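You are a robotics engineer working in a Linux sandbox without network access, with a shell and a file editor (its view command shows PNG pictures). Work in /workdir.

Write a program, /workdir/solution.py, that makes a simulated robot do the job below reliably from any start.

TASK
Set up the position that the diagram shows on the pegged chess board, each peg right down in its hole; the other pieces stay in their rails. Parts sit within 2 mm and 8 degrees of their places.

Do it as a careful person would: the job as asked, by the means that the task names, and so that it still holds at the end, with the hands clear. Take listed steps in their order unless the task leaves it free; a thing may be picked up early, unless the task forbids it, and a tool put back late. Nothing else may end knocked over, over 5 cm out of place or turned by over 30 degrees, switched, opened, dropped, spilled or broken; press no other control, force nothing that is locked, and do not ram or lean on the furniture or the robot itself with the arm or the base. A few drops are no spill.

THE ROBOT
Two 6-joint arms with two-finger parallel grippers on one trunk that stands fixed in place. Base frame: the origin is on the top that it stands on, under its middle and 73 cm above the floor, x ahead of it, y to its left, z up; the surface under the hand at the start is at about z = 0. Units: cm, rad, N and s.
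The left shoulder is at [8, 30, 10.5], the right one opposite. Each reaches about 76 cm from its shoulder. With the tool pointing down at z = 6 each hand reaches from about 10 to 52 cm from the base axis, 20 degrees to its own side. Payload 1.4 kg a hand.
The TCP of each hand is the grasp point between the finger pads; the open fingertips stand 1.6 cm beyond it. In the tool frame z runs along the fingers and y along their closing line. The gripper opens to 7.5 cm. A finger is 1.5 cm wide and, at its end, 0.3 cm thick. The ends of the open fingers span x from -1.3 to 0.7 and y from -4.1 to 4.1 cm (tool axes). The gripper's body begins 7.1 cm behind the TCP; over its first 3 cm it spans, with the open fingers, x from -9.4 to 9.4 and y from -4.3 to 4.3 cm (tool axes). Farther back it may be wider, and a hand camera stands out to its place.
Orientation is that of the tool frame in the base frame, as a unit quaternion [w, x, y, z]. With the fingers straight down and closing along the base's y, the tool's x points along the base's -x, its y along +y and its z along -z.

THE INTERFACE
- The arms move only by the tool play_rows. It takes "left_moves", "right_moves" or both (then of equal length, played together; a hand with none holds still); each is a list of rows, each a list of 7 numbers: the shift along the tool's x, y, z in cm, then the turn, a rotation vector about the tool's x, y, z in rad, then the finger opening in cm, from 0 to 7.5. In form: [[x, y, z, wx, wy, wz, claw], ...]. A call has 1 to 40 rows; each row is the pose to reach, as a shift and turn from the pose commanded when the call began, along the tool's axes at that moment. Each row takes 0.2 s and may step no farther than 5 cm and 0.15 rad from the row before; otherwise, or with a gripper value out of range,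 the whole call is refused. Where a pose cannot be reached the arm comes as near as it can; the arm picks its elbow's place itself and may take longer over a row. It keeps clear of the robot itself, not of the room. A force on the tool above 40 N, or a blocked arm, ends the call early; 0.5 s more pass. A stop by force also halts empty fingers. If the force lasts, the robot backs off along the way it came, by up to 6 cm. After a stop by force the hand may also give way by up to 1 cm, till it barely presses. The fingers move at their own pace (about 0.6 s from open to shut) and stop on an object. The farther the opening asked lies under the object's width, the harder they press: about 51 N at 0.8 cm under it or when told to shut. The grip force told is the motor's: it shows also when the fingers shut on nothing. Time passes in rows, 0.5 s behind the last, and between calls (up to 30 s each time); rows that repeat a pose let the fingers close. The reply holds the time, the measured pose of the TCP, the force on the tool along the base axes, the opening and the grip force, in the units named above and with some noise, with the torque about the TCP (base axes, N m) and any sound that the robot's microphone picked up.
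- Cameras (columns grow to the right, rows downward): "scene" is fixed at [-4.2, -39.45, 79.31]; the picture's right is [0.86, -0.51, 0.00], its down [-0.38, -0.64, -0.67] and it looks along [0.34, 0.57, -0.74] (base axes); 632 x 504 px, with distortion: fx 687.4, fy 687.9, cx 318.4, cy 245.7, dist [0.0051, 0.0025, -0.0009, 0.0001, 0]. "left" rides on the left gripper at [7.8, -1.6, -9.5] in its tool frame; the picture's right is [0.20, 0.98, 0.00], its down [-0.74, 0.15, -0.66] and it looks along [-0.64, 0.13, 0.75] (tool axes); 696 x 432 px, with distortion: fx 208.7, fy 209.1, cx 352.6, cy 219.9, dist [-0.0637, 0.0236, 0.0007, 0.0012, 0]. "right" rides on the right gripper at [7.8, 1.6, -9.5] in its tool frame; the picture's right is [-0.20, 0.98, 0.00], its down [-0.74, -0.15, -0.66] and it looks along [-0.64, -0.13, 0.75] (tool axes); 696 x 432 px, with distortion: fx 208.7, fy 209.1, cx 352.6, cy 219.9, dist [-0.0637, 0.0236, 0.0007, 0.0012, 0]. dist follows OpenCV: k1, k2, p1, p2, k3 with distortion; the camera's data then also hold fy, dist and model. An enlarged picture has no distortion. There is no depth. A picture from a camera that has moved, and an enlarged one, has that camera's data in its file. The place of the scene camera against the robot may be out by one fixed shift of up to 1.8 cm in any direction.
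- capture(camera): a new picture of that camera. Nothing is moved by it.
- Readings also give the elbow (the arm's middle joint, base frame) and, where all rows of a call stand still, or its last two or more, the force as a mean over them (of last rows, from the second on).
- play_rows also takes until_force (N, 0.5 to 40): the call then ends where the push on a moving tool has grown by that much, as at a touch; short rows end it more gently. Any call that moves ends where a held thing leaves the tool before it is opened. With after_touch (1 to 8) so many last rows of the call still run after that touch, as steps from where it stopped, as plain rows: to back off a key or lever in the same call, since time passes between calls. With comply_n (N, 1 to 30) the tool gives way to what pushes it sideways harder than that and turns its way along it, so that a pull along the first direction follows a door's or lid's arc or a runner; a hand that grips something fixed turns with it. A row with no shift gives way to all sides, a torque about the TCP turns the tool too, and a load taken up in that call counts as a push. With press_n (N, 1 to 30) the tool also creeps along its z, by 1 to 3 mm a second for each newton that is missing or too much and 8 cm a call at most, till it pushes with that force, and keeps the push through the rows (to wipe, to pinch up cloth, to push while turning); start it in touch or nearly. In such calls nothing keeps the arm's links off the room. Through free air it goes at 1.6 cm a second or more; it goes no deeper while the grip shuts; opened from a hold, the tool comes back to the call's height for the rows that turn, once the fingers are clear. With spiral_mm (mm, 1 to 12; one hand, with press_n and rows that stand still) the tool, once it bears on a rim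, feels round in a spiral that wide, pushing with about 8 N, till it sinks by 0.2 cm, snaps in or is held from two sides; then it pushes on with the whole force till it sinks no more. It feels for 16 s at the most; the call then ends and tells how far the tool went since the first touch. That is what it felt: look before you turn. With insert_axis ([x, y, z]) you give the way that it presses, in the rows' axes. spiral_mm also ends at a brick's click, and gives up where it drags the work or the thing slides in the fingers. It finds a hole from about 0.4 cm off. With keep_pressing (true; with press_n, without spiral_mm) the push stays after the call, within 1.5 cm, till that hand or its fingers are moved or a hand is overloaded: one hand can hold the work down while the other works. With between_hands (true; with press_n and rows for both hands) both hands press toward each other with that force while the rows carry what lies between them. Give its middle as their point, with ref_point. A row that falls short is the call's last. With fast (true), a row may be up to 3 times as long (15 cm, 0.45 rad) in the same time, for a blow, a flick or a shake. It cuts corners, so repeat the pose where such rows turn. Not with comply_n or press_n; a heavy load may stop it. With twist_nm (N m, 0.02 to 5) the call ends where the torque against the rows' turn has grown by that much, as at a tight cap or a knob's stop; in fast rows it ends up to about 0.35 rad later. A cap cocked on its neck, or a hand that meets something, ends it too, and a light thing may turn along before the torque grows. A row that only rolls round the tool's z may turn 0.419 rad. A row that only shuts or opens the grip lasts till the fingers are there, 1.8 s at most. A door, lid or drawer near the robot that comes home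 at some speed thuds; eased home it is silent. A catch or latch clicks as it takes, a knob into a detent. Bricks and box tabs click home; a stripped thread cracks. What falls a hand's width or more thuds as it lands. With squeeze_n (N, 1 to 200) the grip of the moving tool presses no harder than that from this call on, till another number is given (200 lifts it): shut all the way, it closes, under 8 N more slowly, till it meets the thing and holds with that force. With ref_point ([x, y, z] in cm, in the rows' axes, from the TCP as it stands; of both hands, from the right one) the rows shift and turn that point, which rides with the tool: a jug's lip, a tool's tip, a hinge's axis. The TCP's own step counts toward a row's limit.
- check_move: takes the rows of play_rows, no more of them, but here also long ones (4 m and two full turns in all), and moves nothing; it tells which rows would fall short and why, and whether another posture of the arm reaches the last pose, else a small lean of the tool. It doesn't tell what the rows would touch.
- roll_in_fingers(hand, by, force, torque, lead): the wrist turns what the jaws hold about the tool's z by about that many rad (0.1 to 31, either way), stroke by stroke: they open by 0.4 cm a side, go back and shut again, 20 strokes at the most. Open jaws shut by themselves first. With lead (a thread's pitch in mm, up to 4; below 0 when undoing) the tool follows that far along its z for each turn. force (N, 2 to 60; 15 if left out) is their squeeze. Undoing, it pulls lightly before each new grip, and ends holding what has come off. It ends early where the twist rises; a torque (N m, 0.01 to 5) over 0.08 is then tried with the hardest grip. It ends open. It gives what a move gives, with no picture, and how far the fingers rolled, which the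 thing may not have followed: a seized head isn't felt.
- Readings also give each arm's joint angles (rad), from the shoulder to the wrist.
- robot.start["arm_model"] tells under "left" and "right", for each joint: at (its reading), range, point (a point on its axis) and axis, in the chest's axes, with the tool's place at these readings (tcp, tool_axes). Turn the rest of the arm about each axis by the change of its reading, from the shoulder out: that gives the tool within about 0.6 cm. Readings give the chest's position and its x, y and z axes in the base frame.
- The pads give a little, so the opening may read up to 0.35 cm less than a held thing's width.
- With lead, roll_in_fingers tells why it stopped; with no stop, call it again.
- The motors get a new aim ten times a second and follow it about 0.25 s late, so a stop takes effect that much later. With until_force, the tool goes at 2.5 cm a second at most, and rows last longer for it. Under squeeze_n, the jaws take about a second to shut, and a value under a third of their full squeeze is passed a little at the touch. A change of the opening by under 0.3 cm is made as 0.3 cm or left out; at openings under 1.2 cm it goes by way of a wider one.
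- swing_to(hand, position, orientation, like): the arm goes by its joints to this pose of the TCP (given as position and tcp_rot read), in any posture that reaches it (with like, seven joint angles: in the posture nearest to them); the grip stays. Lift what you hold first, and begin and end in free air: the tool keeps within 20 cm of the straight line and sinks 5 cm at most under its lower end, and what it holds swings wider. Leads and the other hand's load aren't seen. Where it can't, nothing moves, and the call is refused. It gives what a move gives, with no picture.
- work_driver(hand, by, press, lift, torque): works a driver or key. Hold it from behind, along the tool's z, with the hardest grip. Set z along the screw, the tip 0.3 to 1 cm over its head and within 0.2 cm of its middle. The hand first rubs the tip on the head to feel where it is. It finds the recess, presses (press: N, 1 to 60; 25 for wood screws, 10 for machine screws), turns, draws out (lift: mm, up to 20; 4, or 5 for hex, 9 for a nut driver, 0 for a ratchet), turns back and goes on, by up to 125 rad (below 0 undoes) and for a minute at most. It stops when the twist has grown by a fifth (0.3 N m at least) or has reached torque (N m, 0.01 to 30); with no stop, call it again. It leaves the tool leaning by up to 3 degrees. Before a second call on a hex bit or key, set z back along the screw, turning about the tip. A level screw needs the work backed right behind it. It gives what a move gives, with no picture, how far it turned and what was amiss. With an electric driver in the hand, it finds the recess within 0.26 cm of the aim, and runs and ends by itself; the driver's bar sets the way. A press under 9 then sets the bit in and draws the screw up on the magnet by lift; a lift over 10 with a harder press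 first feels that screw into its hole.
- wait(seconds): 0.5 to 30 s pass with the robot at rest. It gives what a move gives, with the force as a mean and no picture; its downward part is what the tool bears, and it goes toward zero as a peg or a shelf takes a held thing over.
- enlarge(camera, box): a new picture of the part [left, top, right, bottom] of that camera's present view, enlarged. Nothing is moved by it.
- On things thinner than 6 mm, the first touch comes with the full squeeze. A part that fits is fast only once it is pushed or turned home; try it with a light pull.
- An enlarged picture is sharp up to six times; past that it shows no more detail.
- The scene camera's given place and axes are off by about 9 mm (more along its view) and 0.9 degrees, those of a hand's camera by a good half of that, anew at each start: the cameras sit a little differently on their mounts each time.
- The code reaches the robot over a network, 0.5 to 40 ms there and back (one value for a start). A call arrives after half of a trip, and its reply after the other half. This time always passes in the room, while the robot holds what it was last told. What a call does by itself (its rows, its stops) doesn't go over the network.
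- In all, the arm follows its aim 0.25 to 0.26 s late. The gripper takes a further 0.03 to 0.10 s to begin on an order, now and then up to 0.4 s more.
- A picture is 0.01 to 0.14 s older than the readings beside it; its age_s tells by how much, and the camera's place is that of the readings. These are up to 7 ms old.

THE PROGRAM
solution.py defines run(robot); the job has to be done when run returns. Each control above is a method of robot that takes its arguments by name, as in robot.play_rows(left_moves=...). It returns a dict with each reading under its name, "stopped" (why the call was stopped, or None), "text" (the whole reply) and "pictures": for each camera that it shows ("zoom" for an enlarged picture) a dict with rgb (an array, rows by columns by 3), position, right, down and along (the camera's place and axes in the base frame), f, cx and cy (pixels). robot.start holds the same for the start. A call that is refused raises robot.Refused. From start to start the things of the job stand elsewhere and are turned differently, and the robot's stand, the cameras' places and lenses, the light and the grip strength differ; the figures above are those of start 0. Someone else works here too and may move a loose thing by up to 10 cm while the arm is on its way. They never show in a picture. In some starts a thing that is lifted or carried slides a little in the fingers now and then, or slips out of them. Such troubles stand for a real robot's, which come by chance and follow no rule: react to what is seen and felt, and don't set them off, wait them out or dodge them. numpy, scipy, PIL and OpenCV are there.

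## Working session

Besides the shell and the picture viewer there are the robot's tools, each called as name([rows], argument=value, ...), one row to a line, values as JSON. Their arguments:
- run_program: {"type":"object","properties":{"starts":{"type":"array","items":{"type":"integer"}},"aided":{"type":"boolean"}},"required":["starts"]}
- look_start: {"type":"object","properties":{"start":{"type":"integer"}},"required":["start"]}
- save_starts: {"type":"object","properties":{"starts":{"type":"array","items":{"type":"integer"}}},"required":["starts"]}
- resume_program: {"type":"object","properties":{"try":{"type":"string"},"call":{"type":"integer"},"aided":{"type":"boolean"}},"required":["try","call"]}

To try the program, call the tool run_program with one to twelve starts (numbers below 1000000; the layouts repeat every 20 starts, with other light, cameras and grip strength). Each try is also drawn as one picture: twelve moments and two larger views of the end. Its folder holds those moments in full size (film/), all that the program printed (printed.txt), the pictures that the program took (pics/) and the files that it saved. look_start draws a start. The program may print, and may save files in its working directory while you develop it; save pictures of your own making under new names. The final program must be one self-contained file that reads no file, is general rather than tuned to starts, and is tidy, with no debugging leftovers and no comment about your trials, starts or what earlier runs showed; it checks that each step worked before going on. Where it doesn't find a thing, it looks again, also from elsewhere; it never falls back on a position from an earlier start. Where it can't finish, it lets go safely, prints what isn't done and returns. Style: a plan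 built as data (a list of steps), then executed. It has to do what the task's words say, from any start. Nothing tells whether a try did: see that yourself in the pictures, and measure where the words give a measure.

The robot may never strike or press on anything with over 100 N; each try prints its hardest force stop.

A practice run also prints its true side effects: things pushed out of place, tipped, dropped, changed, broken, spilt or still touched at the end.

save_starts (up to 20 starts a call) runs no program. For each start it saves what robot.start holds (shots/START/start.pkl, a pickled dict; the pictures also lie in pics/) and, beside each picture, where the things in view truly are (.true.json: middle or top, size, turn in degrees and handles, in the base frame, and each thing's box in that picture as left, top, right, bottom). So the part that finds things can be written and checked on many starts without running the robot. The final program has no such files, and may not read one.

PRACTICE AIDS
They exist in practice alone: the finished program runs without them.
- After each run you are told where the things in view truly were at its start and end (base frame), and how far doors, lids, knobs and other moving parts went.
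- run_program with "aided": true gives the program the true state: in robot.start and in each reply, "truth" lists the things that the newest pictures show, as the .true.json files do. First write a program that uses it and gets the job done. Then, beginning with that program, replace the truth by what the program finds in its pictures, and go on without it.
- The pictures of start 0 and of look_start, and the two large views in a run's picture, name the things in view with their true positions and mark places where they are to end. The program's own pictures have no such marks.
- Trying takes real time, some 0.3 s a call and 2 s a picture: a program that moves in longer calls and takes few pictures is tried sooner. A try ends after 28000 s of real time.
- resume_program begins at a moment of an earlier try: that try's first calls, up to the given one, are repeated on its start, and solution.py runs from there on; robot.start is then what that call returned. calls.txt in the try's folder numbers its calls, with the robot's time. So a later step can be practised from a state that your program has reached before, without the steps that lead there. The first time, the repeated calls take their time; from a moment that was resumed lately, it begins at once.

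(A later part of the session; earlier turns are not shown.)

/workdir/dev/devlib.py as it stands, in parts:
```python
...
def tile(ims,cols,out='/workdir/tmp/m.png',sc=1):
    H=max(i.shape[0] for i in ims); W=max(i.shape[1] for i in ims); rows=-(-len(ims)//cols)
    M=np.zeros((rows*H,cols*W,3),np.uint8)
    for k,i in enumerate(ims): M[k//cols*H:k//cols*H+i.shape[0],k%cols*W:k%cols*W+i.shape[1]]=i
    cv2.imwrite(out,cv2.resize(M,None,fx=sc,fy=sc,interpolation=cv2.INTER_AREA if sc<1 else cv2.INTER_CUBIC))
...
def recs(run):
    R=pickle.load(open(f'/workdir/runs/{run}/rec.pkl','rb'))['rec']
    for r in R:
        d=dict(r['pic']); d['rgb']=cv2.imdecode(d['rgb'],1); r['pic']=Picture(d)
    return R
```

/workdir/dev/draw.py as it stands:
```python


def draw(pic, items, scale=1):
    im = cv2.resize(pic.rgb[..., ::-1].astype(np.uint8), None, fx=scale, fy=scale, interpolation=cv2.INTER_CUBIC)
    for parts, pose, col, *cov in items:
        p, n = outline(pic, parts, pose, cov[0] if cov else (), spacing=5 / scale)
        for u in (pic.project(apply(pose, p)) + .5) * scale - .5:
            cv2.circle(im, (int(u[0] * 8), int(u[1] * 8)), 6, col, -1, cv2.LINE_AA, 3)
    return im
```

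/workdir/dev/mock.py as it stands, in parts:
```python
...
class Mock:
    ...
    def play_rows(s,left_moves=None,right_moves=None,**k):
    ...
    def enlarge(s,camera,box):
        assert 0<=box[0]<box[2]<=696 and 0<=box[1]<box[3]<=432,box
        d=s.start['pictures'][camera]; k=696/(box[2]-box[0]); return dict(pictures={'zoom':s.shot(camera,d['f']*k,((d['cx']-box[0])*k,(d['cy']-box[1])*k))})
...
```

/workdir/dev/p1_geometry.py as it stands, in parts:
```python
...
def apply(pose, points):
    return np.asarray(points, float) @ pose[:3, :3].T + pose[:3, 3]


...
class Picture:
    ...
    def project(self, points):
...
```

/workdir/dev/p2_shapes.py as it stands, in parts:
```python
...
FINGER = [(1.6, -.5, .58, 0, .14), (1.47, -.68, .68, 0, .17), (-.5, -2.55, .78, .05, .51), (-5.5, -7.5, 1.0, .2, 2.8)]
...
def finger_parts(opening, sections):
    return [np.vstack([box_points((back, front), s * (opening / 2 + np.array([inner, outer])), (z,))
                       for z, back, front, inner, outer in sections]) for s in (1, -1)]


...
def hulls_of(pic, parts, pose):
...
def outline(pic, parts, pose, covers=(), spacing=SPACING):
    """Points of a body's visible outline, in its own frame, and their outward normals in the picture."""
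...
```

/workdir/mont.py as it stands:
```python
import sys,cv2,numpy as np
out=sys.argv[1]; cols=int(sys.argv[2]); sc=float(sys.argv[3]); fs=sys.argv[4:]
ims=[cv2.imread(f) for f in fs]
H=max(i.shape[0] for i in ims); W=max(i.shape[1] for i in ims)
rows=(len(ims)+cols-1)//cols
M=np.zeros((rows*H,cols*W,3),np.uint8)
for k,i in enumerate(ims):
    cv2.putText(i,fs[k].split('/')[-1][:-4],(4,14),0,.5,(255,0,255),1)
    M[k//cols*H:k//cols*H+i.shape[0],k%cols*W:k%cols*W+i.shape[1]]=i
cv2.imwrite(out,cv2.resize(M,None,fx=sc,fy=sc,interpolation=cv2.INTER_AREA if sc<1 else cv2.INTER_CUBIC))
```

View /workdir/runs/013_start28/film.png

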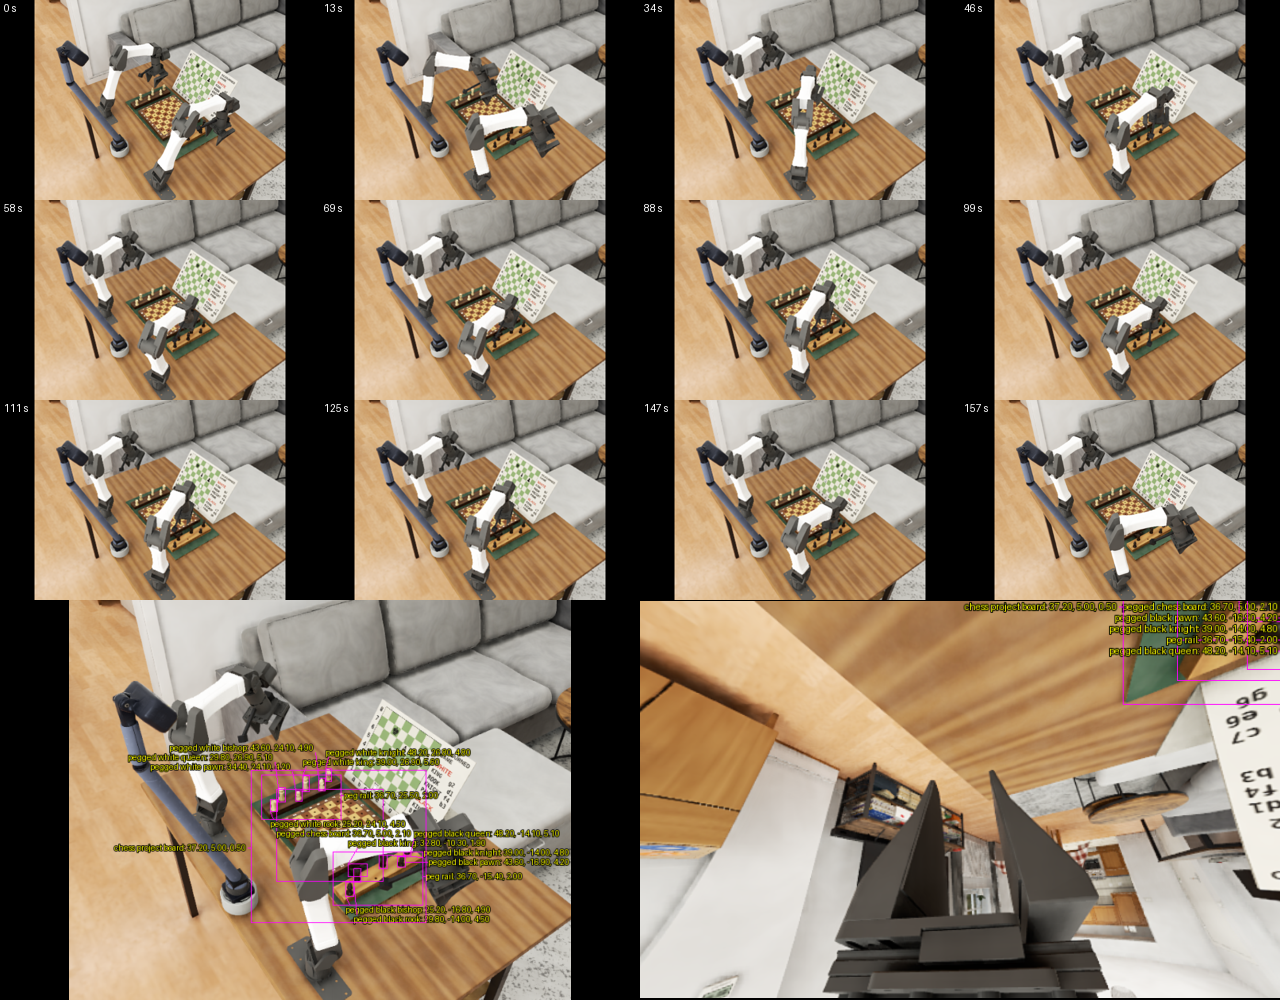

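```bash
cd /workdir && python mont.py /tmp/m.png 2 1 runs/013_start28/pics/047_zoom.png runs/013_start28/pics/048_zoom.png runs/013_start28/pics/046_right.png runs/013_start28/pics/067_right.png; ls runs/013_start21/pics | tail -50 | tr '\n' ' '; grep -n " 20[5-9]\.[0-9] s" runs/013_start21/calls.txt
```

```text
206_zoom.json 206_zoom.png 211_left.json 211_left.png 212_zoom.json 212_zoom.png 214_left.json 214_left.png 215_zoom.json 215_zoom.png 217_left.json 217_left.png 218_zoom.json 218_zoom.png 225_left.json 225_left.png 226_zoom.json 226_zoom.png 234_left.json 234_left.png 242_left.json 242_left.png 243_zoom.json 243_zoom.png 250_left.json 250_left.png 259_left.json 259_left.png 260_zoom.json 260_zoom.png 266_left.json 266_left.png 275_left.json 275_left.png 276_zoom.json 276_zoom.png 282_left.json 282_left.png 291_left.json 291_left.png 292_zoom.json 292_zoom.png 298_left.json 298_left.png 307_left.json 307_left.png 308_zoom.json 308_zoom.png 314_left.json 314_left.png 196:196 206.4 s play_rows
197:197 207.4 s play_rows
198:198 207.4 s capture
199:199 207.8 s enlarge
200:200 209.3 s play_rows
```

View /tmp/m.png

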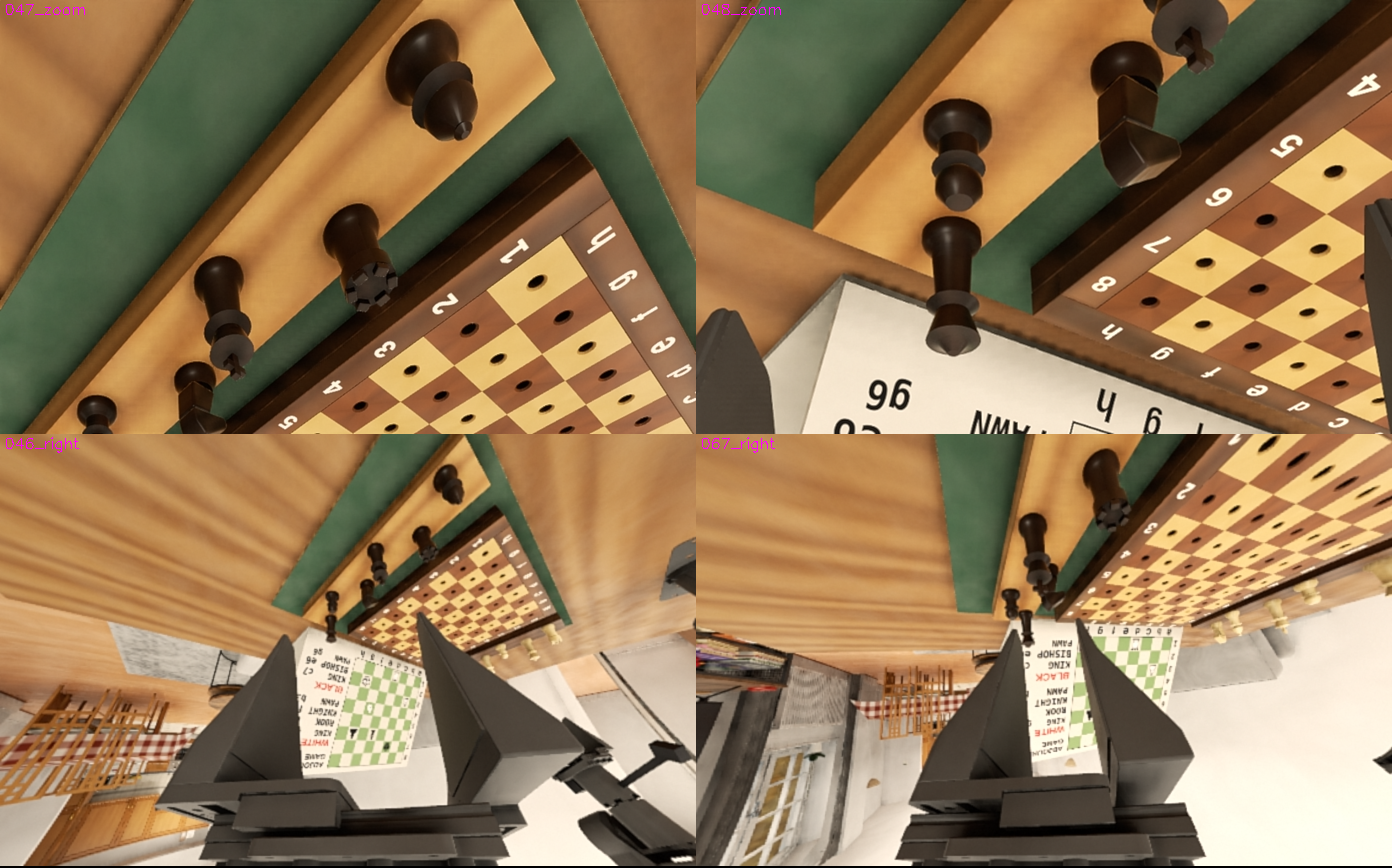

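```bash
cd /workdir && python mont.py /tmp/m.png 2 1 runs/013_start28/pics/072_right.png runs/013_start28/pics/073_zoom.png runs/013_start28/pics/082_right.png runs/013_start21/pics/226_zoom.png
```

```text
(no output)
```

View /tmp/m.png

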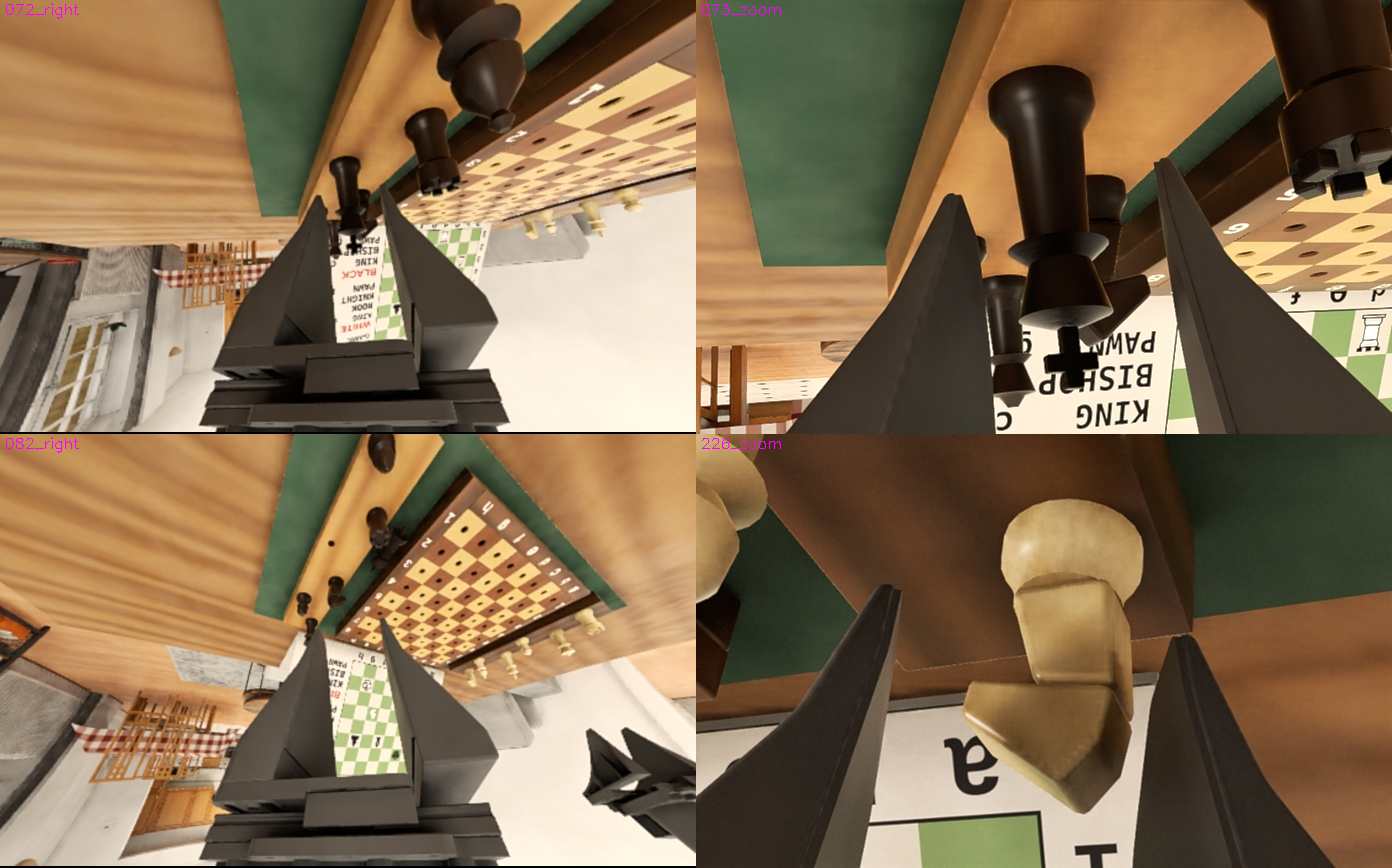

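```bash
cd /workdir && cat > solution.py <<'E'
import numpy as np
def run(robot):
    side='right' if robot.start['right_grip_width']<4 and robot.start['right_position'][2]<9 else 'left'
    def g(w,n=3,**k):
        r=robot.play_rows(**{side+'_moves':[[0,0,0,0,0,0,w]]*n},**k)
        print(side,w,k,r['time_s'],r[side+'_grip_width'],r[side+'_gripper_force'],r[side+'_force'],r[side+'_position'],r['stopped'],[l for l in r['text'].split('\n') if not l.startswith(('left_','right_','chest','time_s','truth'))])
        robot.enlarge(camera=side,box=[260,120,460,270])
    g(0,squeeze_n=10)
    g(0)
    g(0,squeeze_n=20)
    g(0,squeeze_n=30)
    g(0,squeeze_n=200)
    g(0)
E
```

```text
(no output)
```

resume_program(try="013_start28", call=64, aided=true)

```text
start 28: the program ran to its end; ended at 71 s after 12 calls; force stops 0; side effects: pc black king is still touched; picture: runs/014_start28/film.png
truly, at the start (base frame, cm): pegged chess board middle [36.7, 5.0, 2.1], turned -90.0 degrees; pegged white rook middle [25.2, 24.1, 4.5], turned -90.0 degrees; pegged white pawn middle [34.4, 24.1, 4.2], turned -90.0 degrees; pegged white king middle [39.0, 26.9, 5.6], turned -90.0 degrees; pegged white knight middle [48.2, 26.8, 4.8], turned -90.0 degrees; pegged black king middle [34.4, -16.9, 5.6], turned 90.0 degrees; pegged black pawn middle [43.6, -16.9, 4.2], turned 90.0 degrees; pegged white bishop middle [43.6, 24.1, 4.9], turned -90.0 degrees; peg rail middle [36.7, 25.5, 2.0], turned -90.0 degrees; pegged white queen middle [29.8, 26.9, 5.1], turned -90.0 degrees; pegged black knight middle [39.0, -14.0, 4.8], turned 90.0 degrees; peg rail middle [36.7, -15.5, 2.0], turned -90.0 degrees; pegged black queen middle [48.2, -14.1, 5.1],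 turned 90.0 degrees; pegged black rook middle [29.8, -14.1, 4.5], turned 90.0 degrees; chess project board middle [37.2, 5.0, 0.5], turned -90.0 degrees; chess diagram middle [65.3, 6.7, 13.3], turned -90.0 degrees
truly, at the end (base frame, cm): pegged chess board middle [36.7, 5.0, 2.1], turned -90.0 degrees; pegged white rook middle [25.2, 24.1, 4.5], turned -90.0 degrees; pegged white pawn middle [34.4, 24.1, 4.2], turned -90.0 degrees; pegged white king middle [39.0, 26.9, 5.6], turned -90.0 degrees; pegged white knight middle [48.2, 26.8, 4.8], turned -90.0 degrees; pegged black bishop middle [25.2, -16.9, 4.9], turned 90.0 degrees; pegged black king middle [34.3, -16.8, 5.6], turned 89.0 degrees; pegged black pawn middle [43.6, -16.9, 4.2], turned 90.0 degrees; pegged black rook middle [29.8, -14.1, 4.5], turned 90.0 degrees; peg rail middle [36.7, -15.5, 2.0], turned -90.0 degrees; pegged black knight middle [39.0, -14.0, 4.8], turned 90.0 degrees; pegged black queen middle [48.2, -14.1, 5.1], turned 90.0 degrees; pegged white queen middle [29.8, 26.9, 5.1], turned -90.0 degrees; peg rail middle [36.7, 25.5, 2.0], turned -90.0 degrees; chess project board middle [37.2, 5.0, 0.5], turned -90.0 degrees; pegged white bishop middle [43.6, 24.1, 4.9], turned -90.0 degrees
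right 0 {'squeeze_n': 10} 65.6 1.74 13.5 [0.1, -2.3, 1.0] [33.03, -17.22, 7.06] None ["right joints allow a turn about the tool's z of: [2.269, -2.094]"]
right 0 {} 66.8 1.74 13.3 [0.3, -1.5, 2.1] [33.03, -17.22, 7.06] None ["right joints allow a turn about the tool's z of: [2.269, -2.094]"]
right 0 {'squeeze_n': 20} 67.9 1.74 17.5 [-0.3, -0.3, 0.7] [33.03, -17.22, 7.06] None ["right joints allow a turn about the tool's z of: [2.269, -2.094]"]
right 0 {'squeeze_n': 30} 69.1 1.71 27.1 [-0.5, -2.1, 1.1] [33.03, -17.22, 7.06] None ["right joints allow a turn about the tool's z of: [2.269, -2.094]"]
right 0 {'squeeze_n': 200} 70.2 1.68 57.7 [-0.4, -1.7, 1.1] [33.04, -17.23, 7.05] None ["right joints allow a turn about the tool's z of: [2.269, -2.094]"]
right 0 {} 71.3 1.68 57.9 [0.1, -1.2, 1.0] [33.04, -17.23, 7.05] None ["right joints allow a turn about the tool's z of: [2.269, -2.094]"]
```

```bash
cd /workdir && cat > solution.py <<'E'
import numpy as np
def run(robot):
    side='right' if robot.start['right_grip_width']<4 and robot.start['right_position'][2]<9 else 'left'
    def g(w,n=3,**k):
        r=robot.play_rows(**{side+'_moves':[[0,0,0,0,0,0,w]]*n},**k)
        print(side,w,k,r['time_s'],r[side+'_grip_width'],r[side+'_gripper_force'],r[side+'_force'],r[side+'_position'],r['stopped'],[l for l in r['text'].split('\n') if not l.startswith(('left_','right_','chest','time_s','truth'))])
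        robot.enlarge(camera=side,box=[260,120,460,270])
    g(0)
E
```

```text
(no output)
```

resume_program(try="013_start28", call=64)

```text
start 28: the program ran to its end; ended at 65 s after 2 calls; force stops 0; side effects: none; picture: runs/015_start28/film.png
truly, at the start (base frame, cm): pegged chess board middle [36.7, 5.0, 2.1], turned -90.0 degrees; pegged white rook middle [25.2, 24.1, 4.5], turned -90.0 degrees; pegged white pawn middle [34.4, 24.1, 4.2], turned -90.0 degrees; pegged white king middle [39.0, 26.9, 5.6], turned -90.0 degrees; pegged white knight middle [48.2, 26.8, 4.8], turned -90.0 degrees; pegged black king middle [34.4, -16.9, 5.6], turned 90.0 degrees; pegged black pawn middle [43.6, -16.9, 4.2], turned 90.0 degrees; pegged white bishop middle [43.6, 24.1, 4.9], turned -90.0 degrees; peg rail middle [36.7, 25.5, 2.0], turned -90.0 degrees; pegged white queen middle [29.8, 26.9, 5.1], turned -90.0 degrees; pegged black knight middle [39.0, -14.0, 4.8], turned 90.0 degrees; peg rail middle [36.7, -15.5, 2.0], turned -90.0 degrees; pegged black queen middle [48.2, -14.1, 5.1], turned 90.0 degrees; pegged black rook middle [29.8, -14.1, 4.5], turned 90.0 degrees; chess project board middle [37.2, 5.0, 0.5], turned -90.0 degrees; chess diagram middle [65.3, 6.7, 13.3], turned -90.0 degrees
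truly, at the end (base frame, cm): pegged chess board middle [36.7, 5.0, 2.1], turned -90.0 degrees; pegged white rook middle [25.2, 24.1, 4.5], turned -90.0 degrees; pegged white pawn middle [34.4, 24.1, 4.2], turned -90.0 degrees; pegged white king middle [39.0, 26.9, 5.6], turned -90.0 degrees; pegged white knight middle [48.2, 26.8, 4.8], turned -90.0 degrees; pegged black bishop middle [25.2, -16.9, 4.9], turned 90.0 degrees; pegged black king middle [36.1, -13.8, 4.1], turned -83.0 degrees; pegged black pawn middle [43.6, -16.9, 4.2], turned 90.0 degrees; pegged black rook middle [29.8, -14.1, 4.5], turned 90.0 degrees; peg rail middle [36.7, -15.4, 2.0], turned -90.0 degrees; pegged black knight middle [39.0, -14.0, 4.8], turned 90.0 degrees; pegged black queen middle [48.2, -14.1, 5.1], turned 90.0 degrees; pegged white queen middle [29.8, 26.9, 5.1], turned -90.0 degrees; peg rail middle [36.7, 25.5, 2.0], turned -90.0 degrees; chess project board middle [37.2, 5.0, 0.5], turned -90.0 degrees; pegged white bishop middle [43.6, 24.1, 4.9], turned -90.0 degrees
right 0 {} 64.6 0.0 44.3 [2.2, -0.7, 1.5] [33.06, -17.26, 7.06] None ["right joints allow a turn about the tool's z of: [2.269, -2.094]"]
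```

```bash
cd /workdir && cat > solution.py <<'E'
import numpy as np
def run(robot):
    side='left'
    def g(w,n=3,**k):
        r=robot.play_rows(**{side+'_moves':[[0,0,0,0,0,0,w]]*n},**k)
        print(side,w,k,r['time_s'],r[side+'_grip_width'],r[side+'_gripper_force'],r[side+'_force'],r[side+'_position'],r['stopped'])
        robot.enlarge(camera=side,box=[260,120,460,270])
    g(0,squeeze_n=7)
    g(0,squeeze_n=20)
    g(0,squeeze_n=35)
    g(0,squeeze_n=200)
    g(3.4)
    g(0,squeeze_n=10)
    g(0,squeeze_n=200)
    g(3.4,squeeze_n=10)
E
```

```text
(no output)
```

resume_program(try="013_start21", call=199)

```text
start 21: the program ran to its end; ended at 221 s after 16 calls; force stops 0; side effects: none; picture: runs/016_start21/film.png
truly, at the start (base frame, cm): pegged chess board middle [36.7, -5.0, 2.1], turned -90.0 degrees; pegged white rook middle [25.2, 14.1, 4.5], turned -90.0 degrees; pegged white pawn middle [34.4, 14.1, 4.2], turned -90.0 degrees; pegged white king middle [39.0, 16.9, 5.6], turned -90.0 degrees; pegged white knight middle [48.2, 16.8, 4.8], turned -90.0 degrees; pegged black bishop middle [25.2, -26.9, 4.9], turned 90.0 degrees; pegged black king middle [34.4, -26.9, 5.6], turned 90.0 degrees; pegged black pawn middle [43.6, -26.9, 4.2], turned 90.0 degrees; pegged black knight middle [39.0, -24.0, 4.8], turned 90.0 degrees; peg rail middle [36.7, -25.5, 2.0], turned -90.0 degrees; pegged black queen middle [48.2, -24.1, 5.1], turned 90.0 degrees; pegged black rook middle [29.8, -24.1, 4.5], turned 90.0 degrees; peg rail middle [36.7, 15.5, 2.0], turned -90.0 degrees; pegged white queen middle [29.8, 16.9, 5.1], turned -90.0 degrees; pegged white bishop middle [43.6, 14.1, 4.9], turned -90.0 degrees; chess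 project board middle [37.2, -5.0, 0.5], turned -90.0 degrees
truly, at the end (base frame, cm): pegged chess board middle [36.7, -5.0, 2.1], turned -90.0 degrees; pegged white rook middle [25.2, 14.1, 4.5], turned -90.0 degrees; pegged white pawn middle [34.4, 14.1, 4.2], turned -90.0 degrees; pegged white king middle [29.2, -12.5, 5.8], turned -89.0 degrees; pegged white knight middle [54.9, 11.9, 1.1], turned 84.0 degrees; pegged black bishop middle [41.2, -6.5, 5.1], turned 90.0 degrees; pegged black king middle [44.2, -0.5, 5.8], turned 91.0 degrees; pegged black pawn middle [41.2, -12.5, 4.4], turned 91.0 degrees; pegged white bishop middle [43.6, 14.1, 4.9], turned -90.0 degrees; peg rail middle [36.7, 15.5, 2.0], turned -90.0 degrees; pegged white queen middle [29.8, 16.9, 5.1], turned -90.0 degrees; pegged black rook middle [29.8, -24.1, 4.5], turned 90.0 degrees; pegged black knight middle [39.0, -24.0, 4.8], turned 90.0 degrees; peg rail middle [36.7, -25.5, 2.0], turned -90.0 degrees; chess project board middle [37.2, -5.0, 0.5], turned -90.0 degrees; pegged black queen middle [48.2, -24.1, 5.1], turned 90.0 degrees
left 0 {'squeeze_n': 7} 210.8 0.0 0.1 [-2.4, 0.8, 0.9] [46.65, 17.24, 7.21] None
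left 0 {'squeeze_n': 20} 211.9 0.0 0.2 [-2.2, 0.1, 1.1] [46.65, 17.24, 7.21] None
left 0 {'squeeze_n': 35} 213.1 0.0 0.0 [-2.2, -0.4, 0.6] [46.65, 17.24, 7.21] None
left 0 {'squeeze_n': 200} 214.3 0.0 0.0 [-1.3, -0.2, 1.4] [46.65, 17.24, 7.21] None
left 3.4 {} 215.8 3.44 0.0 [1.4, -0.2, 1.6] [46.69, 17.22, 7.22] None
left 0 {'squeeze_n': 10} 218.8 0.0 29.6 [-2.1, 0.1, 1.1] [46.68, 17.21, 7.21] None
left 0 {'squeeze_n': 200} 219.9 0.0 29.6 [-1.0, 0.3, 1.2] [46.68, 17.21, 7.21] None
left 3.4 {'squeeze_n': 10} 221.3 3.4 0.1 [-1.4, -0.7, 0.3] [46.69, 17.23, 7.21] None
```

```bash
cd /workdir && cat > solution.py <<'E'
import numpy as np
def run(robot):
    side='left'
    def g(w,n=3,**k):
        r=robot.play_rows(**{side+'_moves':[[0,0,0,0,0,0,w]]*n},**k)
        print(side,w,k,r['time_s'],r[side+'_grip_width'],r[side+'_gripper_force'],r[side+'_force'],r[side+'_position'],r['stopped'])
        robot.enlarge(camera=side,box=[260,120,460,270])
    for w in (3.05,2.7,2.35,2.0,1.65,1.3,0):
        g(w,squeeze_n=7)
    g(0,squeeze_n=25)
    g(0,squeeze_n=200)
E
```

```text
(no output)
```

resume_program(try="013_start21", call=199)

```text
start 21: the program ran to its end; ended at 219 s after 18 calls; force stops 0; side effects: none; picture: runs/017_start21/film.png
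truly, at the start (base frame, cm): pegged chess board middle [36.7, -5.0, 2.1], turned -90.0 degrees; pegged white rook middle [25.2, 14.1, 4.5], turned -90.0 degrees; pegged white pawn middle [34.4, 14.1, 4.2], turned -90.0 degrees; pegged white king middle [39.0, 16.9, 5.6], turned -90.0 degrees; pegged white knight middle [48.2, 16.8, 4.8], turned -90.0 degrees; pegged black bishop middle [25.2, -26.9, 4.9], turned 90.0 degrees; pegged black king middle [34.4, -26.9, 5.6], turned 90.0 degrees; pegged black pawn middle [43.6, -26.9, 4.2], turned 90.0 degrees; pegged black knight middle [39.0, -24.0, 4.8], turned 90.0 degrees; peg rail middle [36.7, -25.5, 2.0], turned -90.0 degrees; pegged black queen middle [48.2, -24.1, 5.1], turned 90.0 degrees; pegged black rook middle [29.8, -24.1, 4.5], turned 90.0 degrees; peg rail middle [36.7, 15.5, 2.0], turned -90.0 degrees; pegged white queen middle [29.8, 16.9, 5.1], turned -90.0 degrees; pegged white bishop middle [43.6, 14.1, 4.9], turned -90.0 degrees; chess project board middle [37.2, -5.0, 0.5], turned -90.0 degrees
truly, at the end (base frame, cm): pegged chess board middle [36.7, -5.0, 2.1], turned -90.0 degrees; pegged white rook middle [25.2, 14.1, 4.5], turned -90.0 degrees; pegged white pawn middle [34.4, 14.1, 4.2], turned -90.0 degrees; pegged white king middle [29.2, -12.5, 5.8], turned -89.0 degrees; pegged white knight middle [54.7, 16.3, 0.8], turned 158.0 degrees; pegged black bishop middle [41.2, -6.5, 5.1], turned 90.0 degrees; pegged black king middle [44.2, -0.5, 5.8], turned 91.0 degrees; pegged black pawn middle [41.2, -12.5, 4.4], turned 91.0 degrees; pegged white bishop middle [43.6, 14.1, 4.9], turned -90.0 degrees; peg rail middle [36.7, 15.5, 2.0], turned -90.0 degrees; pegged white queen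 middle [29.8, 16.9, 5.1], turned -90.0 degrees; pegged black rook middle [29.8, -24.1, 4.5], turned 90.0 degrees; pegged black knight middle [39.0, -24.0, 4.8], turned 90.0 degrees; peg rail middle [36.7, -25.5, 2.0], turned -90.0 degrees; chess project board middle [37.2, -5.0, 0.5], turned -90.0 degrees; pegged black queen middle [48.2, -24.1, 5.1], turned 90.0 degrees
left 3.05 {'squeeze_n': 7} 209.0 3.0 0.0 [-2.2, -0.6, 0.9] [46.63, 17.24, 7.19] None
left 2.7 {'squeeze_n': 7} 210.1 2.6 0.1 [0.7, 0.1, 1.0] [46.65, 17.25, 7.2] None
left 2.35 {'squeeze_n': 7} 211.3 2.32 0.1 [-1.5, 0.2, 1.0] [46.64, 17.23, 7.19] None
left 2.0 {'squeeze_n': 7} 212.5 1.92 0.1 [-1.6, 0.7, 1.4] [46.63, 17.21, 7.19] None
left 1.65 {'squeeze_n': 7} 213.6 1.52 0.2 [-2.3, -0.9, 0.4] [46.64, 17.25, 7.19] None
left 1.3 {'squeeze_n': 7} 215.3 1.4 0.1 [-2.2, -0.2, 0.7] [46.63, 17.22, 7.19] None
left 0 {'squeeze_n': 7} 217.1 0.0 9.9 [-2.1, 0.8, 1.0] [46.64, 17.24, 7.19] None
left 0 {'squeeze_n': 25} 218.2 0.0 9.8 [-2.6, 0.3, 0.4] [46.64, 17.24, 7.19] None
left 0 {'squeeze_n': 200} 219.4 0.0 9.7 [-1.7, 0.5, 1.1] [46.64, 17.24, 7.19] None
```

```bash
cd /workdir && ls runs/017_start21/pics/*.png | tail -9; python mont.py /tmp/m.png 3 0.8 $(ls runs/017_start21/pics/*zoom.png | tail -9)
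```

```text
runs/017_start21/pics/230_zoom.png
runs/017_start21/pics/232_zoom.png
runs/017_start21/pics/234_zoom.png
runs/017_start21/pics/236_zoom.png
runs/017_start21/pics/238_zoom.png
runs/017_start21/pics/240_zoom.png
runs/017_start21/pics/242_zoom.png
runs/017_start21/pics/244_zoom.png
runs/017_start21/pics/247_zoom.png
```

View /tmp/m.png

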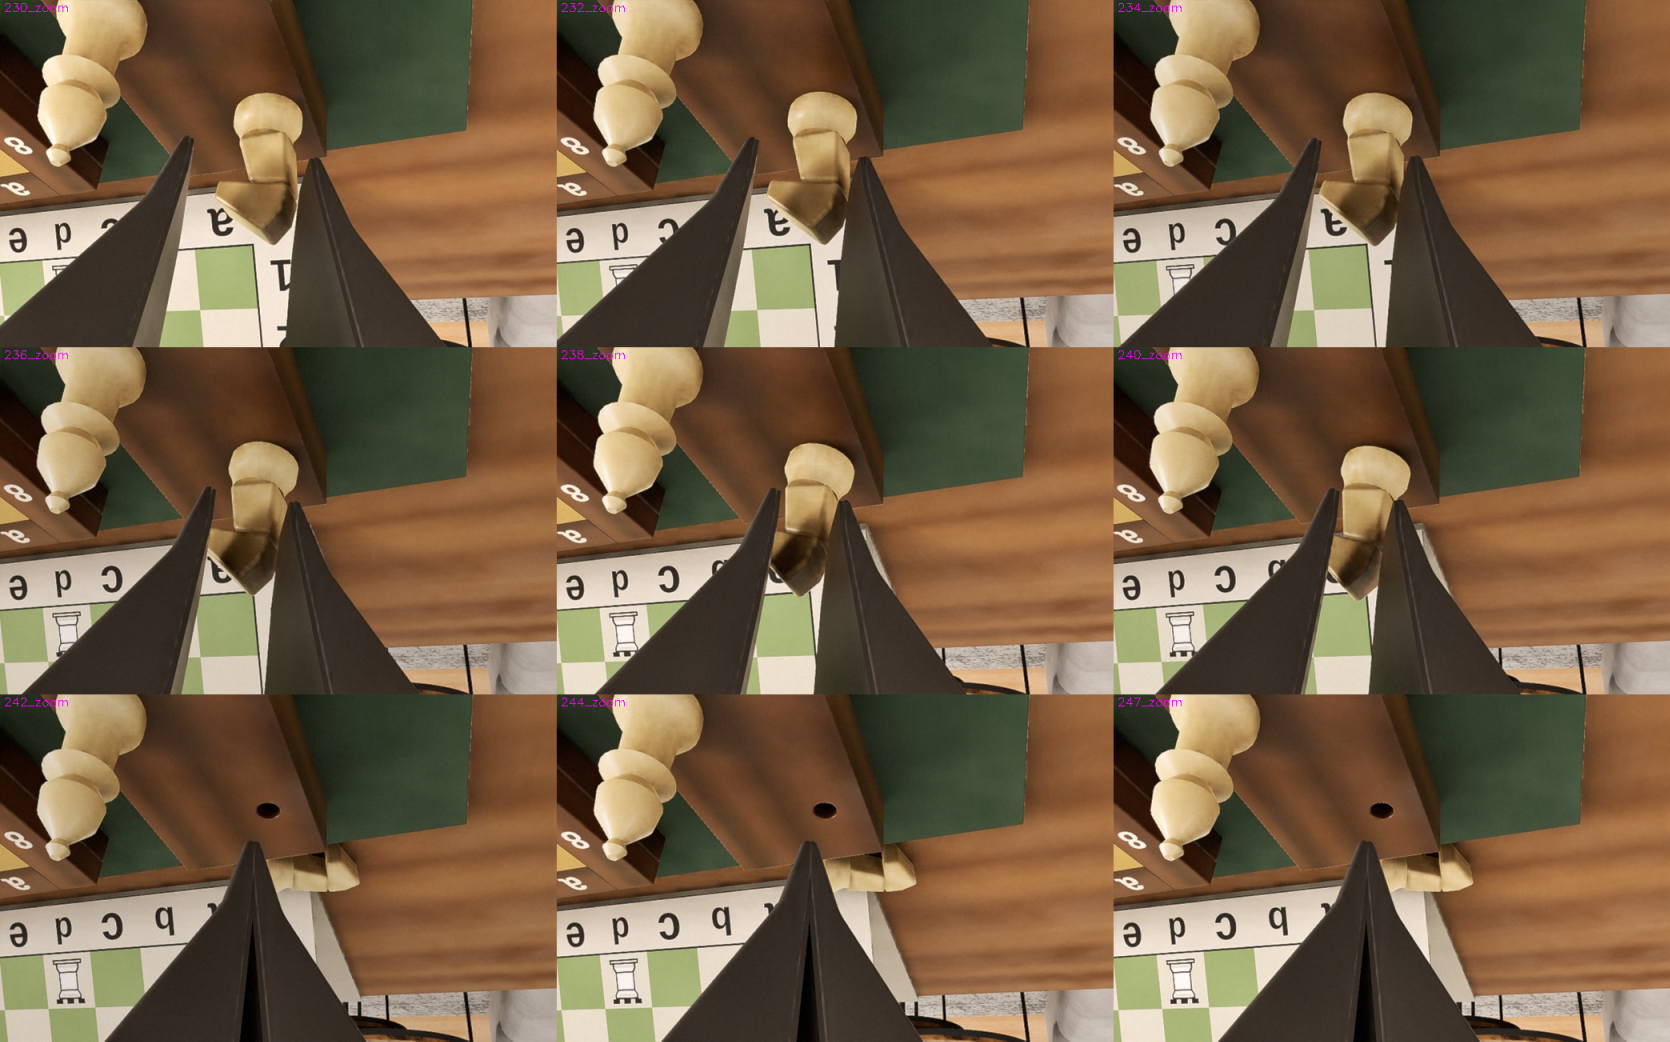

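```bash
cd /workdir/runs && grep -H "fingers left\|fingers right" 01[0-3]*/log.txt | cut -c1-150; grep -n "held\|STEP\|height" 013_start21/log.txt | sed -n 12,80p | cut -c1-190
```

```text
010_start0/log.txt:   10 STEP check_fingers left
010_start0/log.txt:   12   fingers left [ 0.77 -0.4   0.03] [ 0.18  0.05 -0.2 ] share 0.78 0.72
010_start0/log.txt:   29 STEP check_fingers right
010_start0/log.txt:   33   fingers right [ 0.47 -0.14 -0.79] [ 0.43 -0.04 -0.15] share 0.75 0.72
010_start12/log.txt:   10 STEP check_fingers left
010_start12/log.txt:   14   fingers left [0.08 0.21 0.77] [ 0.06 -0.03 -0.21] share 0.73 0.73
010_start12/log.txt:   32 STEP check_fingers right
010_start12/log.txt:   34   fingers right [ 0.68 -0.29 -0.6 ] [ 0.13  0.02 -0.06] share 0.47 0.50
012_start0/log.txt:   10 STEP check_fingers left
012_start0/log.txt:   12   fingers left [ 0.77 -0.4   0.04] [ 0.17  0.07 -0.2 ] share 0.77 0.72
012_start8/log.txt:   10 STEP check_fingers left
012_start8/log.txt:   12   fingers left [ 0.63 -0.28 -0.64] [-0.03  0.06 -0.06] share 0.77 0.56
013_start20/log.txt:   10 STEP check_fingers left
013_start20/log.txt:   12   fingers left [ 0.45  0.2  -0.44] [-0.32 -0.04  0.17] share 0.75
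013_start20/log.txt:   30 STEP check_fingers right
013_start20/log.txt:   33   fingers right [ 0.18  0.07 -0.51] [ 0.14  0.09 -0.14] share 0.50
013_start21/log.txt:   10 STEP check_fingers left
013_start21/log.txt:   13   fingers left [ 0.35 -0.02  0.85] [-0.02  0.05  0.15] share 0.48
013_start21/log.txt:   32 STEP check_fingers right
013_start21/log.txt:   34   fingers right [ 0.44  0.13 -0.34] [-0.11  0.02  0.31] share 0.69
013_start22/log.txt:   10 STEP check_fingers left
013_start22/log.txt:   13   fingers left [ 0.33 -0.4   0.8 ] [ 0.22  0.02 -0.42] share 0.75
013_start22/log.txt:   31 STEP check_fingers right
013_start22/log.txt:   34   fingers right [-0.86  0.13  0.64] [ 0.17 -0.01  0.06] share 0.79
013_start24/log.txt:   10 STEP check_fingers left
013_start24/log.txt:   13   fingers left [0.31 0.14 0.67] [ 0.01 -0.07 -0.14] share 0.73
013_start24/log.txt:   31 STEP check_fingers right
013_start24/log.txt:   34   fingers right [-0.09  0.18 -0.08] [-0.14  0.02  0.26] share 0.77
013_start28/log.txt:   10 STEP check_fingers left
013_start28/log.txt:   13   fingers left [-0.6  -0.34  0.55] [0.   0.13 0.05] share 0.76
013_start28/log.txt:   31 STEP check_fingers right
013_start28/log.txt:   34   fingers right [ 0.58 -0.18 -0.56] [-0.06 -0.    0.16] share 0.47
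013_start32/log.txt:   10 STEP check_fingers left
013_start32/log.txt:   14   fingers left [ 0.3  -0.25 -0.78] [-0.16  0.06  0.03] share 0.78
013_start32/log.txt:   32 STEP check_fingers right
013_start32/log.txt:   34   fingers right [ 0.35  0.04 -0.36] [ 0.08  0.04 -0.04] share 0.44
75:   46 STEP pick right the black king c7
84:   67     held 0.80 6.2 [-0.05 -0.11 -0.01] [-0.24 -0.49  0.96] slid 0.81 6.5 [-0.07 -0.13  0.08] [-0.41  0.6   1.11] w 1.68
85:   67 STEP carry right the black king c7
88:   72     held 0.77 5.9 [-0.05  0.01 -0.  ] [0.08 1.26 0.07] slid 0.80 6.5 [-0.1  -0.01  0.18] [-0.29  3.53  0.31] w 1.68
89:   72 STEP insert right the black king c7
92:   75     held 0.75 5.5 [-0.01 -0.    0.  ] [ 0.19  0.24 -0.16] slid 0.75 5.5 [-0.01  0.   -0.01] [ 0.21  0.2  -0.17] w 1.68
97:   83     held 0.70 4.8 [0. 0. 0.] [ 0.01 -0.7   0.17] slid 0.72 5.2 [ 0.01 -0.02  0.09] [-0.25 -1.5   0.23] w 1.68
103:   88     held 0.78 5.9 [-0.  0.  0.] [-0.04  0.31  0.13] slid 0.79 6.4 [-0.05 -0.02  0.2 ] [-0.4   2.66  0.32] w 1.68
104:   88     height 0.04
105:   88 STEP release right the black king c7
109:   90   released the black king height 0.03
110:   90 STEP pick right the black bishop e6
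119:  102     held 0.84 5.0 [-0.08 -0.05 -0.  ] [-0.42 -0.29  0.86] slid 0.86 5.2 [-0.1  -0.07  0.16] [-0.65  1.51  0.95] w 1.52
120:  102 STEP carry right the black bishop e6
123:  108     held 0.81 4.7 [-0.01  0.    0.01] [-0.02  0.3  -0.01] slid 0.84 5.2 [-0.03 -0.02  0.19] [-0.16  2.04  0.09] w 1.52
124:  108 STEP insert right the black bishop e6
127:  110     held 0.83 4.9 [ 0. -0.  0.] [-0.01 -0.18 -0.03] slid 0.85 5.2 [-0.02 -0.02  0.19] [-0.18  1.76  0.21] w 1.52
132:  119     held 0.83 5.0 [-0.    0.    0.01] [-0.02  0.21  0.13] slid 0.85 5.2 [-0.02 -0.02  0.16] [-0.3   1.71  0.18] w 1.52
138:  124     held 0.86 5.2 [-0. -0.  0.] [-0.02  0.06  0.06] slid 0.86 5.3 [-0.02 -0.02  0.17] [-0.23  1.76  0.24] w 1.52
139:  124     height 0.06
140:  124 STEP release right the black bishop e6
144:  126   released the black bishop height 0.05
145:  126 STEP pick right the black pawn g6
154:  137     held 0.57 1.6 [-0.04  0.02  0.  ] [-0.28 -1.08  0.16] slid 0.64 1.9 [ 0.09  0.01 -0.16] [-0.27 -7.32  0.19] w 1.44
155:  137 STEP carry right the black pawn g6
158:  141     held 0.76 2.6 [-0.06 -0.1  -0.01] [-1.01  0.48  1.97] slid 0.74 2.4 [-0.06 -0.1  -0.1 ] [-0.97 -0.02  2.12] w 1.44
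159:  141 STEP insert right the black pawn g6
162:  143     held 0.79 2.8 [ 0.   -0.04 -0.  ] [-0.53  0.12  1.18] slid 0.74 2.5 [ 0.03 -0.03 -0.09] [-0.51 -1.44  0.9 ] w 1.44
167:  147     held 0.82 3.0 [-0.   -0.01  0.  ] [-0.06  0.2   0.07] slid 0.83 3.4 [-0.03 -0.02  0.13] [-0.12  2.4   0.33] w 1.44
173:  152     held 0.84 3.1 [-0. -0. -0.] [-0.02  0.   -0.08] slid 0.85 3.2 [-0.02 -0.    0.04] [-0.03  1.38  0.07] w 1.44
174:  152     height 0.02
175:  152 STEP release right the black pawn g6
179:  154   released the black pawn height 0.02
180:  154 STEP rest right
181:  160 STEP survey left
184:  164 STEP pick left the white king g2
193:  175     held 0.68 4.7 [-0.1  -0.09 -0.01] [-0.55  0.05  1.42] slid 0.72 5.2 [-0.18 -0.1   0.23] [-0.83  3.62  1.65] w 1.52
194:  175 STEP carry left the white king g2
197:  181     held 0.66 4.6 [-0.03 -0.05  0.  ] [-0.39  0.65  0.58] slid 0.67 4.6 [-0.03 -0.05 -0.  ] [-0.41  0.63  0.54] w 1.52
198:  181 STEP insert left the white king g2
201:  183     held 0.69 5.0 [-0.   -0.01 -0.  ] [-0.17 -0.18  0.18] slid 0.70 5.2 [ 0.   -0.01 -0.03] [-0.24 -0.39  0.17] w 1.52
206:  187     held 0.70 5.1 [0. 0. 0.] [-0.01 -0.11 -0.07] slid 0.69 5.0 [ 0.01 -0.01 -0.06] [-0.09 -0.52  0.05] w 1.52
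212:  193     held 0.68 4.8 [-0.01  0.01 -0.  ] [-0.15 -0.   -0.19] slid 0.66 4.5 [-0.    0.   -0.02] [-0.18 -0.1  -0.2 ] w 1.52
213:  193     height 0.06
214:  193 STEP release left the white king g2
218:  195   released the white king height 0.05
219:  195 STEP pick left the white knight f4
234:  218 STEP pick left the white knight f4
244:  232 STEP pick left the white knight f4
254:  246 STEP pick left the white knight f4
264:  260 STEP pick left the white knight f4
274:  274 STEP pick left the white knight f4
281:  289 STEP rest left
```

```bash
cd /workdir/dev && cat devlib.py | head -60; cat t28.py | head -40
```

```text
import glob,json,pickle,time,sys,os
def log(*a): print(*a)
def dev_note(arm,*a): arm.force=0
def dev_pic(*a): pass
def dev_fit(*a): pass
exec(compile(''.join(open(f).read() for f in sorted(glob.glob('/workdir/dev/p[0-9]_*.py'))),'all','exec'))
exec(open('/workdir/dev/draw.py').read())
np.set_printoptions(precision=2,suppress=True,linewidth=170)
def load(p):
    d=json.load(open(p[:-4]+'.json')); d['rgb']=cv2.imread(p)[...,::-1]; return Picture(d)
def tile(ims,cols,out='/workdir/tmp/m.png',sc=1):
    H=max(i.shape[0] for i in ims); W=max(i.shape[1] for i in ims); rows=-(-len(ims)//cols)
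    M=np.zeros((rows*H,cols*W,3),np.uint8)
    for k,i in enumerate(ims): M[k//cols*H:k//cols*H+i.shape[0],k%cols*W:k%cols*W+i.shape[1]]=i
    cv2.imwrite(out,cv2.resize(M,None,fx=sc,fy=sc,interpolation=cv2.INTER_AREA if sc<1 else cv2.INTER_CUBIC))
def truth(s):
    return [t for t in json.load(open(f'/workdir/shots/{s%20}/pics/000_scene.true.json'))['things'] if t['name']=='pegged chess board'][0]['centre']
def recs(run):
    R=pickle.load(open(f'/workdir/runs/{run}/rec.pkl','rb'))['rec']
    for r in R:
        d=dict(r['pic']); d['rgb']=cv2.imdecode(d['rgb'],1); r['pic']=Picture(d)
    return R
exec(open('devlib.py').read())
rng=np.random.default_rng(0)
def held_cases(run):
    rec=recs(run)
    for k,r in enumerate(rec[:-1]):
        n=rec[k+1]
        if r['pic'].f[0]>400 and r['piece'] and n['piece']:
            held=n['held']
            if run=='012_start0' and r['t']>89:
                if r['t']>92: continue
                held=r['held']
            z=(inv(r['view'])@r['fingers']@held)[2,3]
            if z>.7: yield r,held
SIG=[.03,.08,.03,.2,.1,.2]
def attempt(r,prior):
    pic=r['pic']; col,kind=r['piece']; dark=col=='black'; F=r['fingers']
    cov=hulls_of(pic,finger_parts(r['width'],FINGER[:3])+finger_parts(r['width'],FINGER[2:])+[PALM],F)
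    parts=[apply(prior,p) for p in piece_parts(kind,True)]
    ray=inv(F)[:3,3]/norm(inv(F)[:3,3])*(1,0,1)
    a=find_outline(pic,parts,[F],dark,.15,SIG,cov)
    b=find_outline(pic,parts,[F@frame(turn([0,np.radians(p),0]),d*ray) for p in range(-40,41,8) for d in (-.6,0,.6)],dark,1.2,SIG,cov,3)
    return [(inv(F)@m.pose@prior,m) for m in (a,b)]
if __name__=='__main__':
  for run in sys.argv[1:]:
    for r,held in held_cases(run):
        s='%s %3.0f %s %-6s f%4.0f'%(run[:3],r['t'],r['piece'][0][0],r['piece'][1],r['pic'].f[0]); t=time.time()
        for k in range(3):
            prior=held if k==0 else frame(turn([0,rng.uniform(-.45,.45),0]),rng.uniform(-.5,.5,3)*(1,0,1))@held
            s+=' |'
            for H,m in attempt(r,prior): s+=' e%.2f s%.2f E%4.1f'%(norm(apply(H,PEG_TIP)-apply(held,PEG_TIP)),m.support,m.evidence)
        print(s,'%.1fs'%((time.time()-t)/3))
```

```bash
cd /workdir/dev && cat draw.py; cat > t30.py <<'E'
exec(open('devlib.py').read())
def finger_cases(run):
    rec=recs(run)
    for k,r in enumerate(rec[:-1]):
        if not np.allclose(r['fingers'],rec[k+1]['fingers']) and r['side']==rec[k+1]['side']:
            yield r,rec[k+1]['fingers']
if __name__=='__main__':
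  ims=[]
  for run in ('013_start21','013_start28','013_start32'):
    for r,F in finger_cases(run):
        pic=r['pic']; im=np.clip((pic.rgb/255)**.6*255,0,255)[...,::-1].astype(np.uint8).copy()
        tips=finger_parts(r['width'],FINGER[:3]); cov=hulls_of(pic,finger_parts(r['width'],FINGER[2:]),F)
        p,n=outline(pic,tips,F,cov,spacing=6)
        for u in pic.project(apply(F,p)): cv2.circle(im,(int(u[0]*8),int(u[1]*8)),7,(255,0,255),-1,cv2.LINE_AA,3)
        cv2.putText(im,run+r['side'],(4,24),0,.8,(0,255,0),2); ims.append(im)
  tile(ims,2,'/tmp/m.png',1.2)
E
python t30.py
```

```text
def draw(pic, items, scale=1):
    im = cv2.resize(pic.rgb[..., ::-1].astype(np.uint8), None, fx=scale, fy=scale, interpolation=cv2.INTER_CUBIC)
    for parts, pose, col, *cov in items:
        p, n = outline(pic, parts, pose, cov[0] if cov else (), spacing=5 / scale)
        for u in (pic.project(apply(pose, p)) + .5) * scale - .5:
            cv2.circle(im, (int(u[0] * 8), int(u[1] * 8)), 6, col, -1, cv2.LINE_AA, 3)
    return im
```

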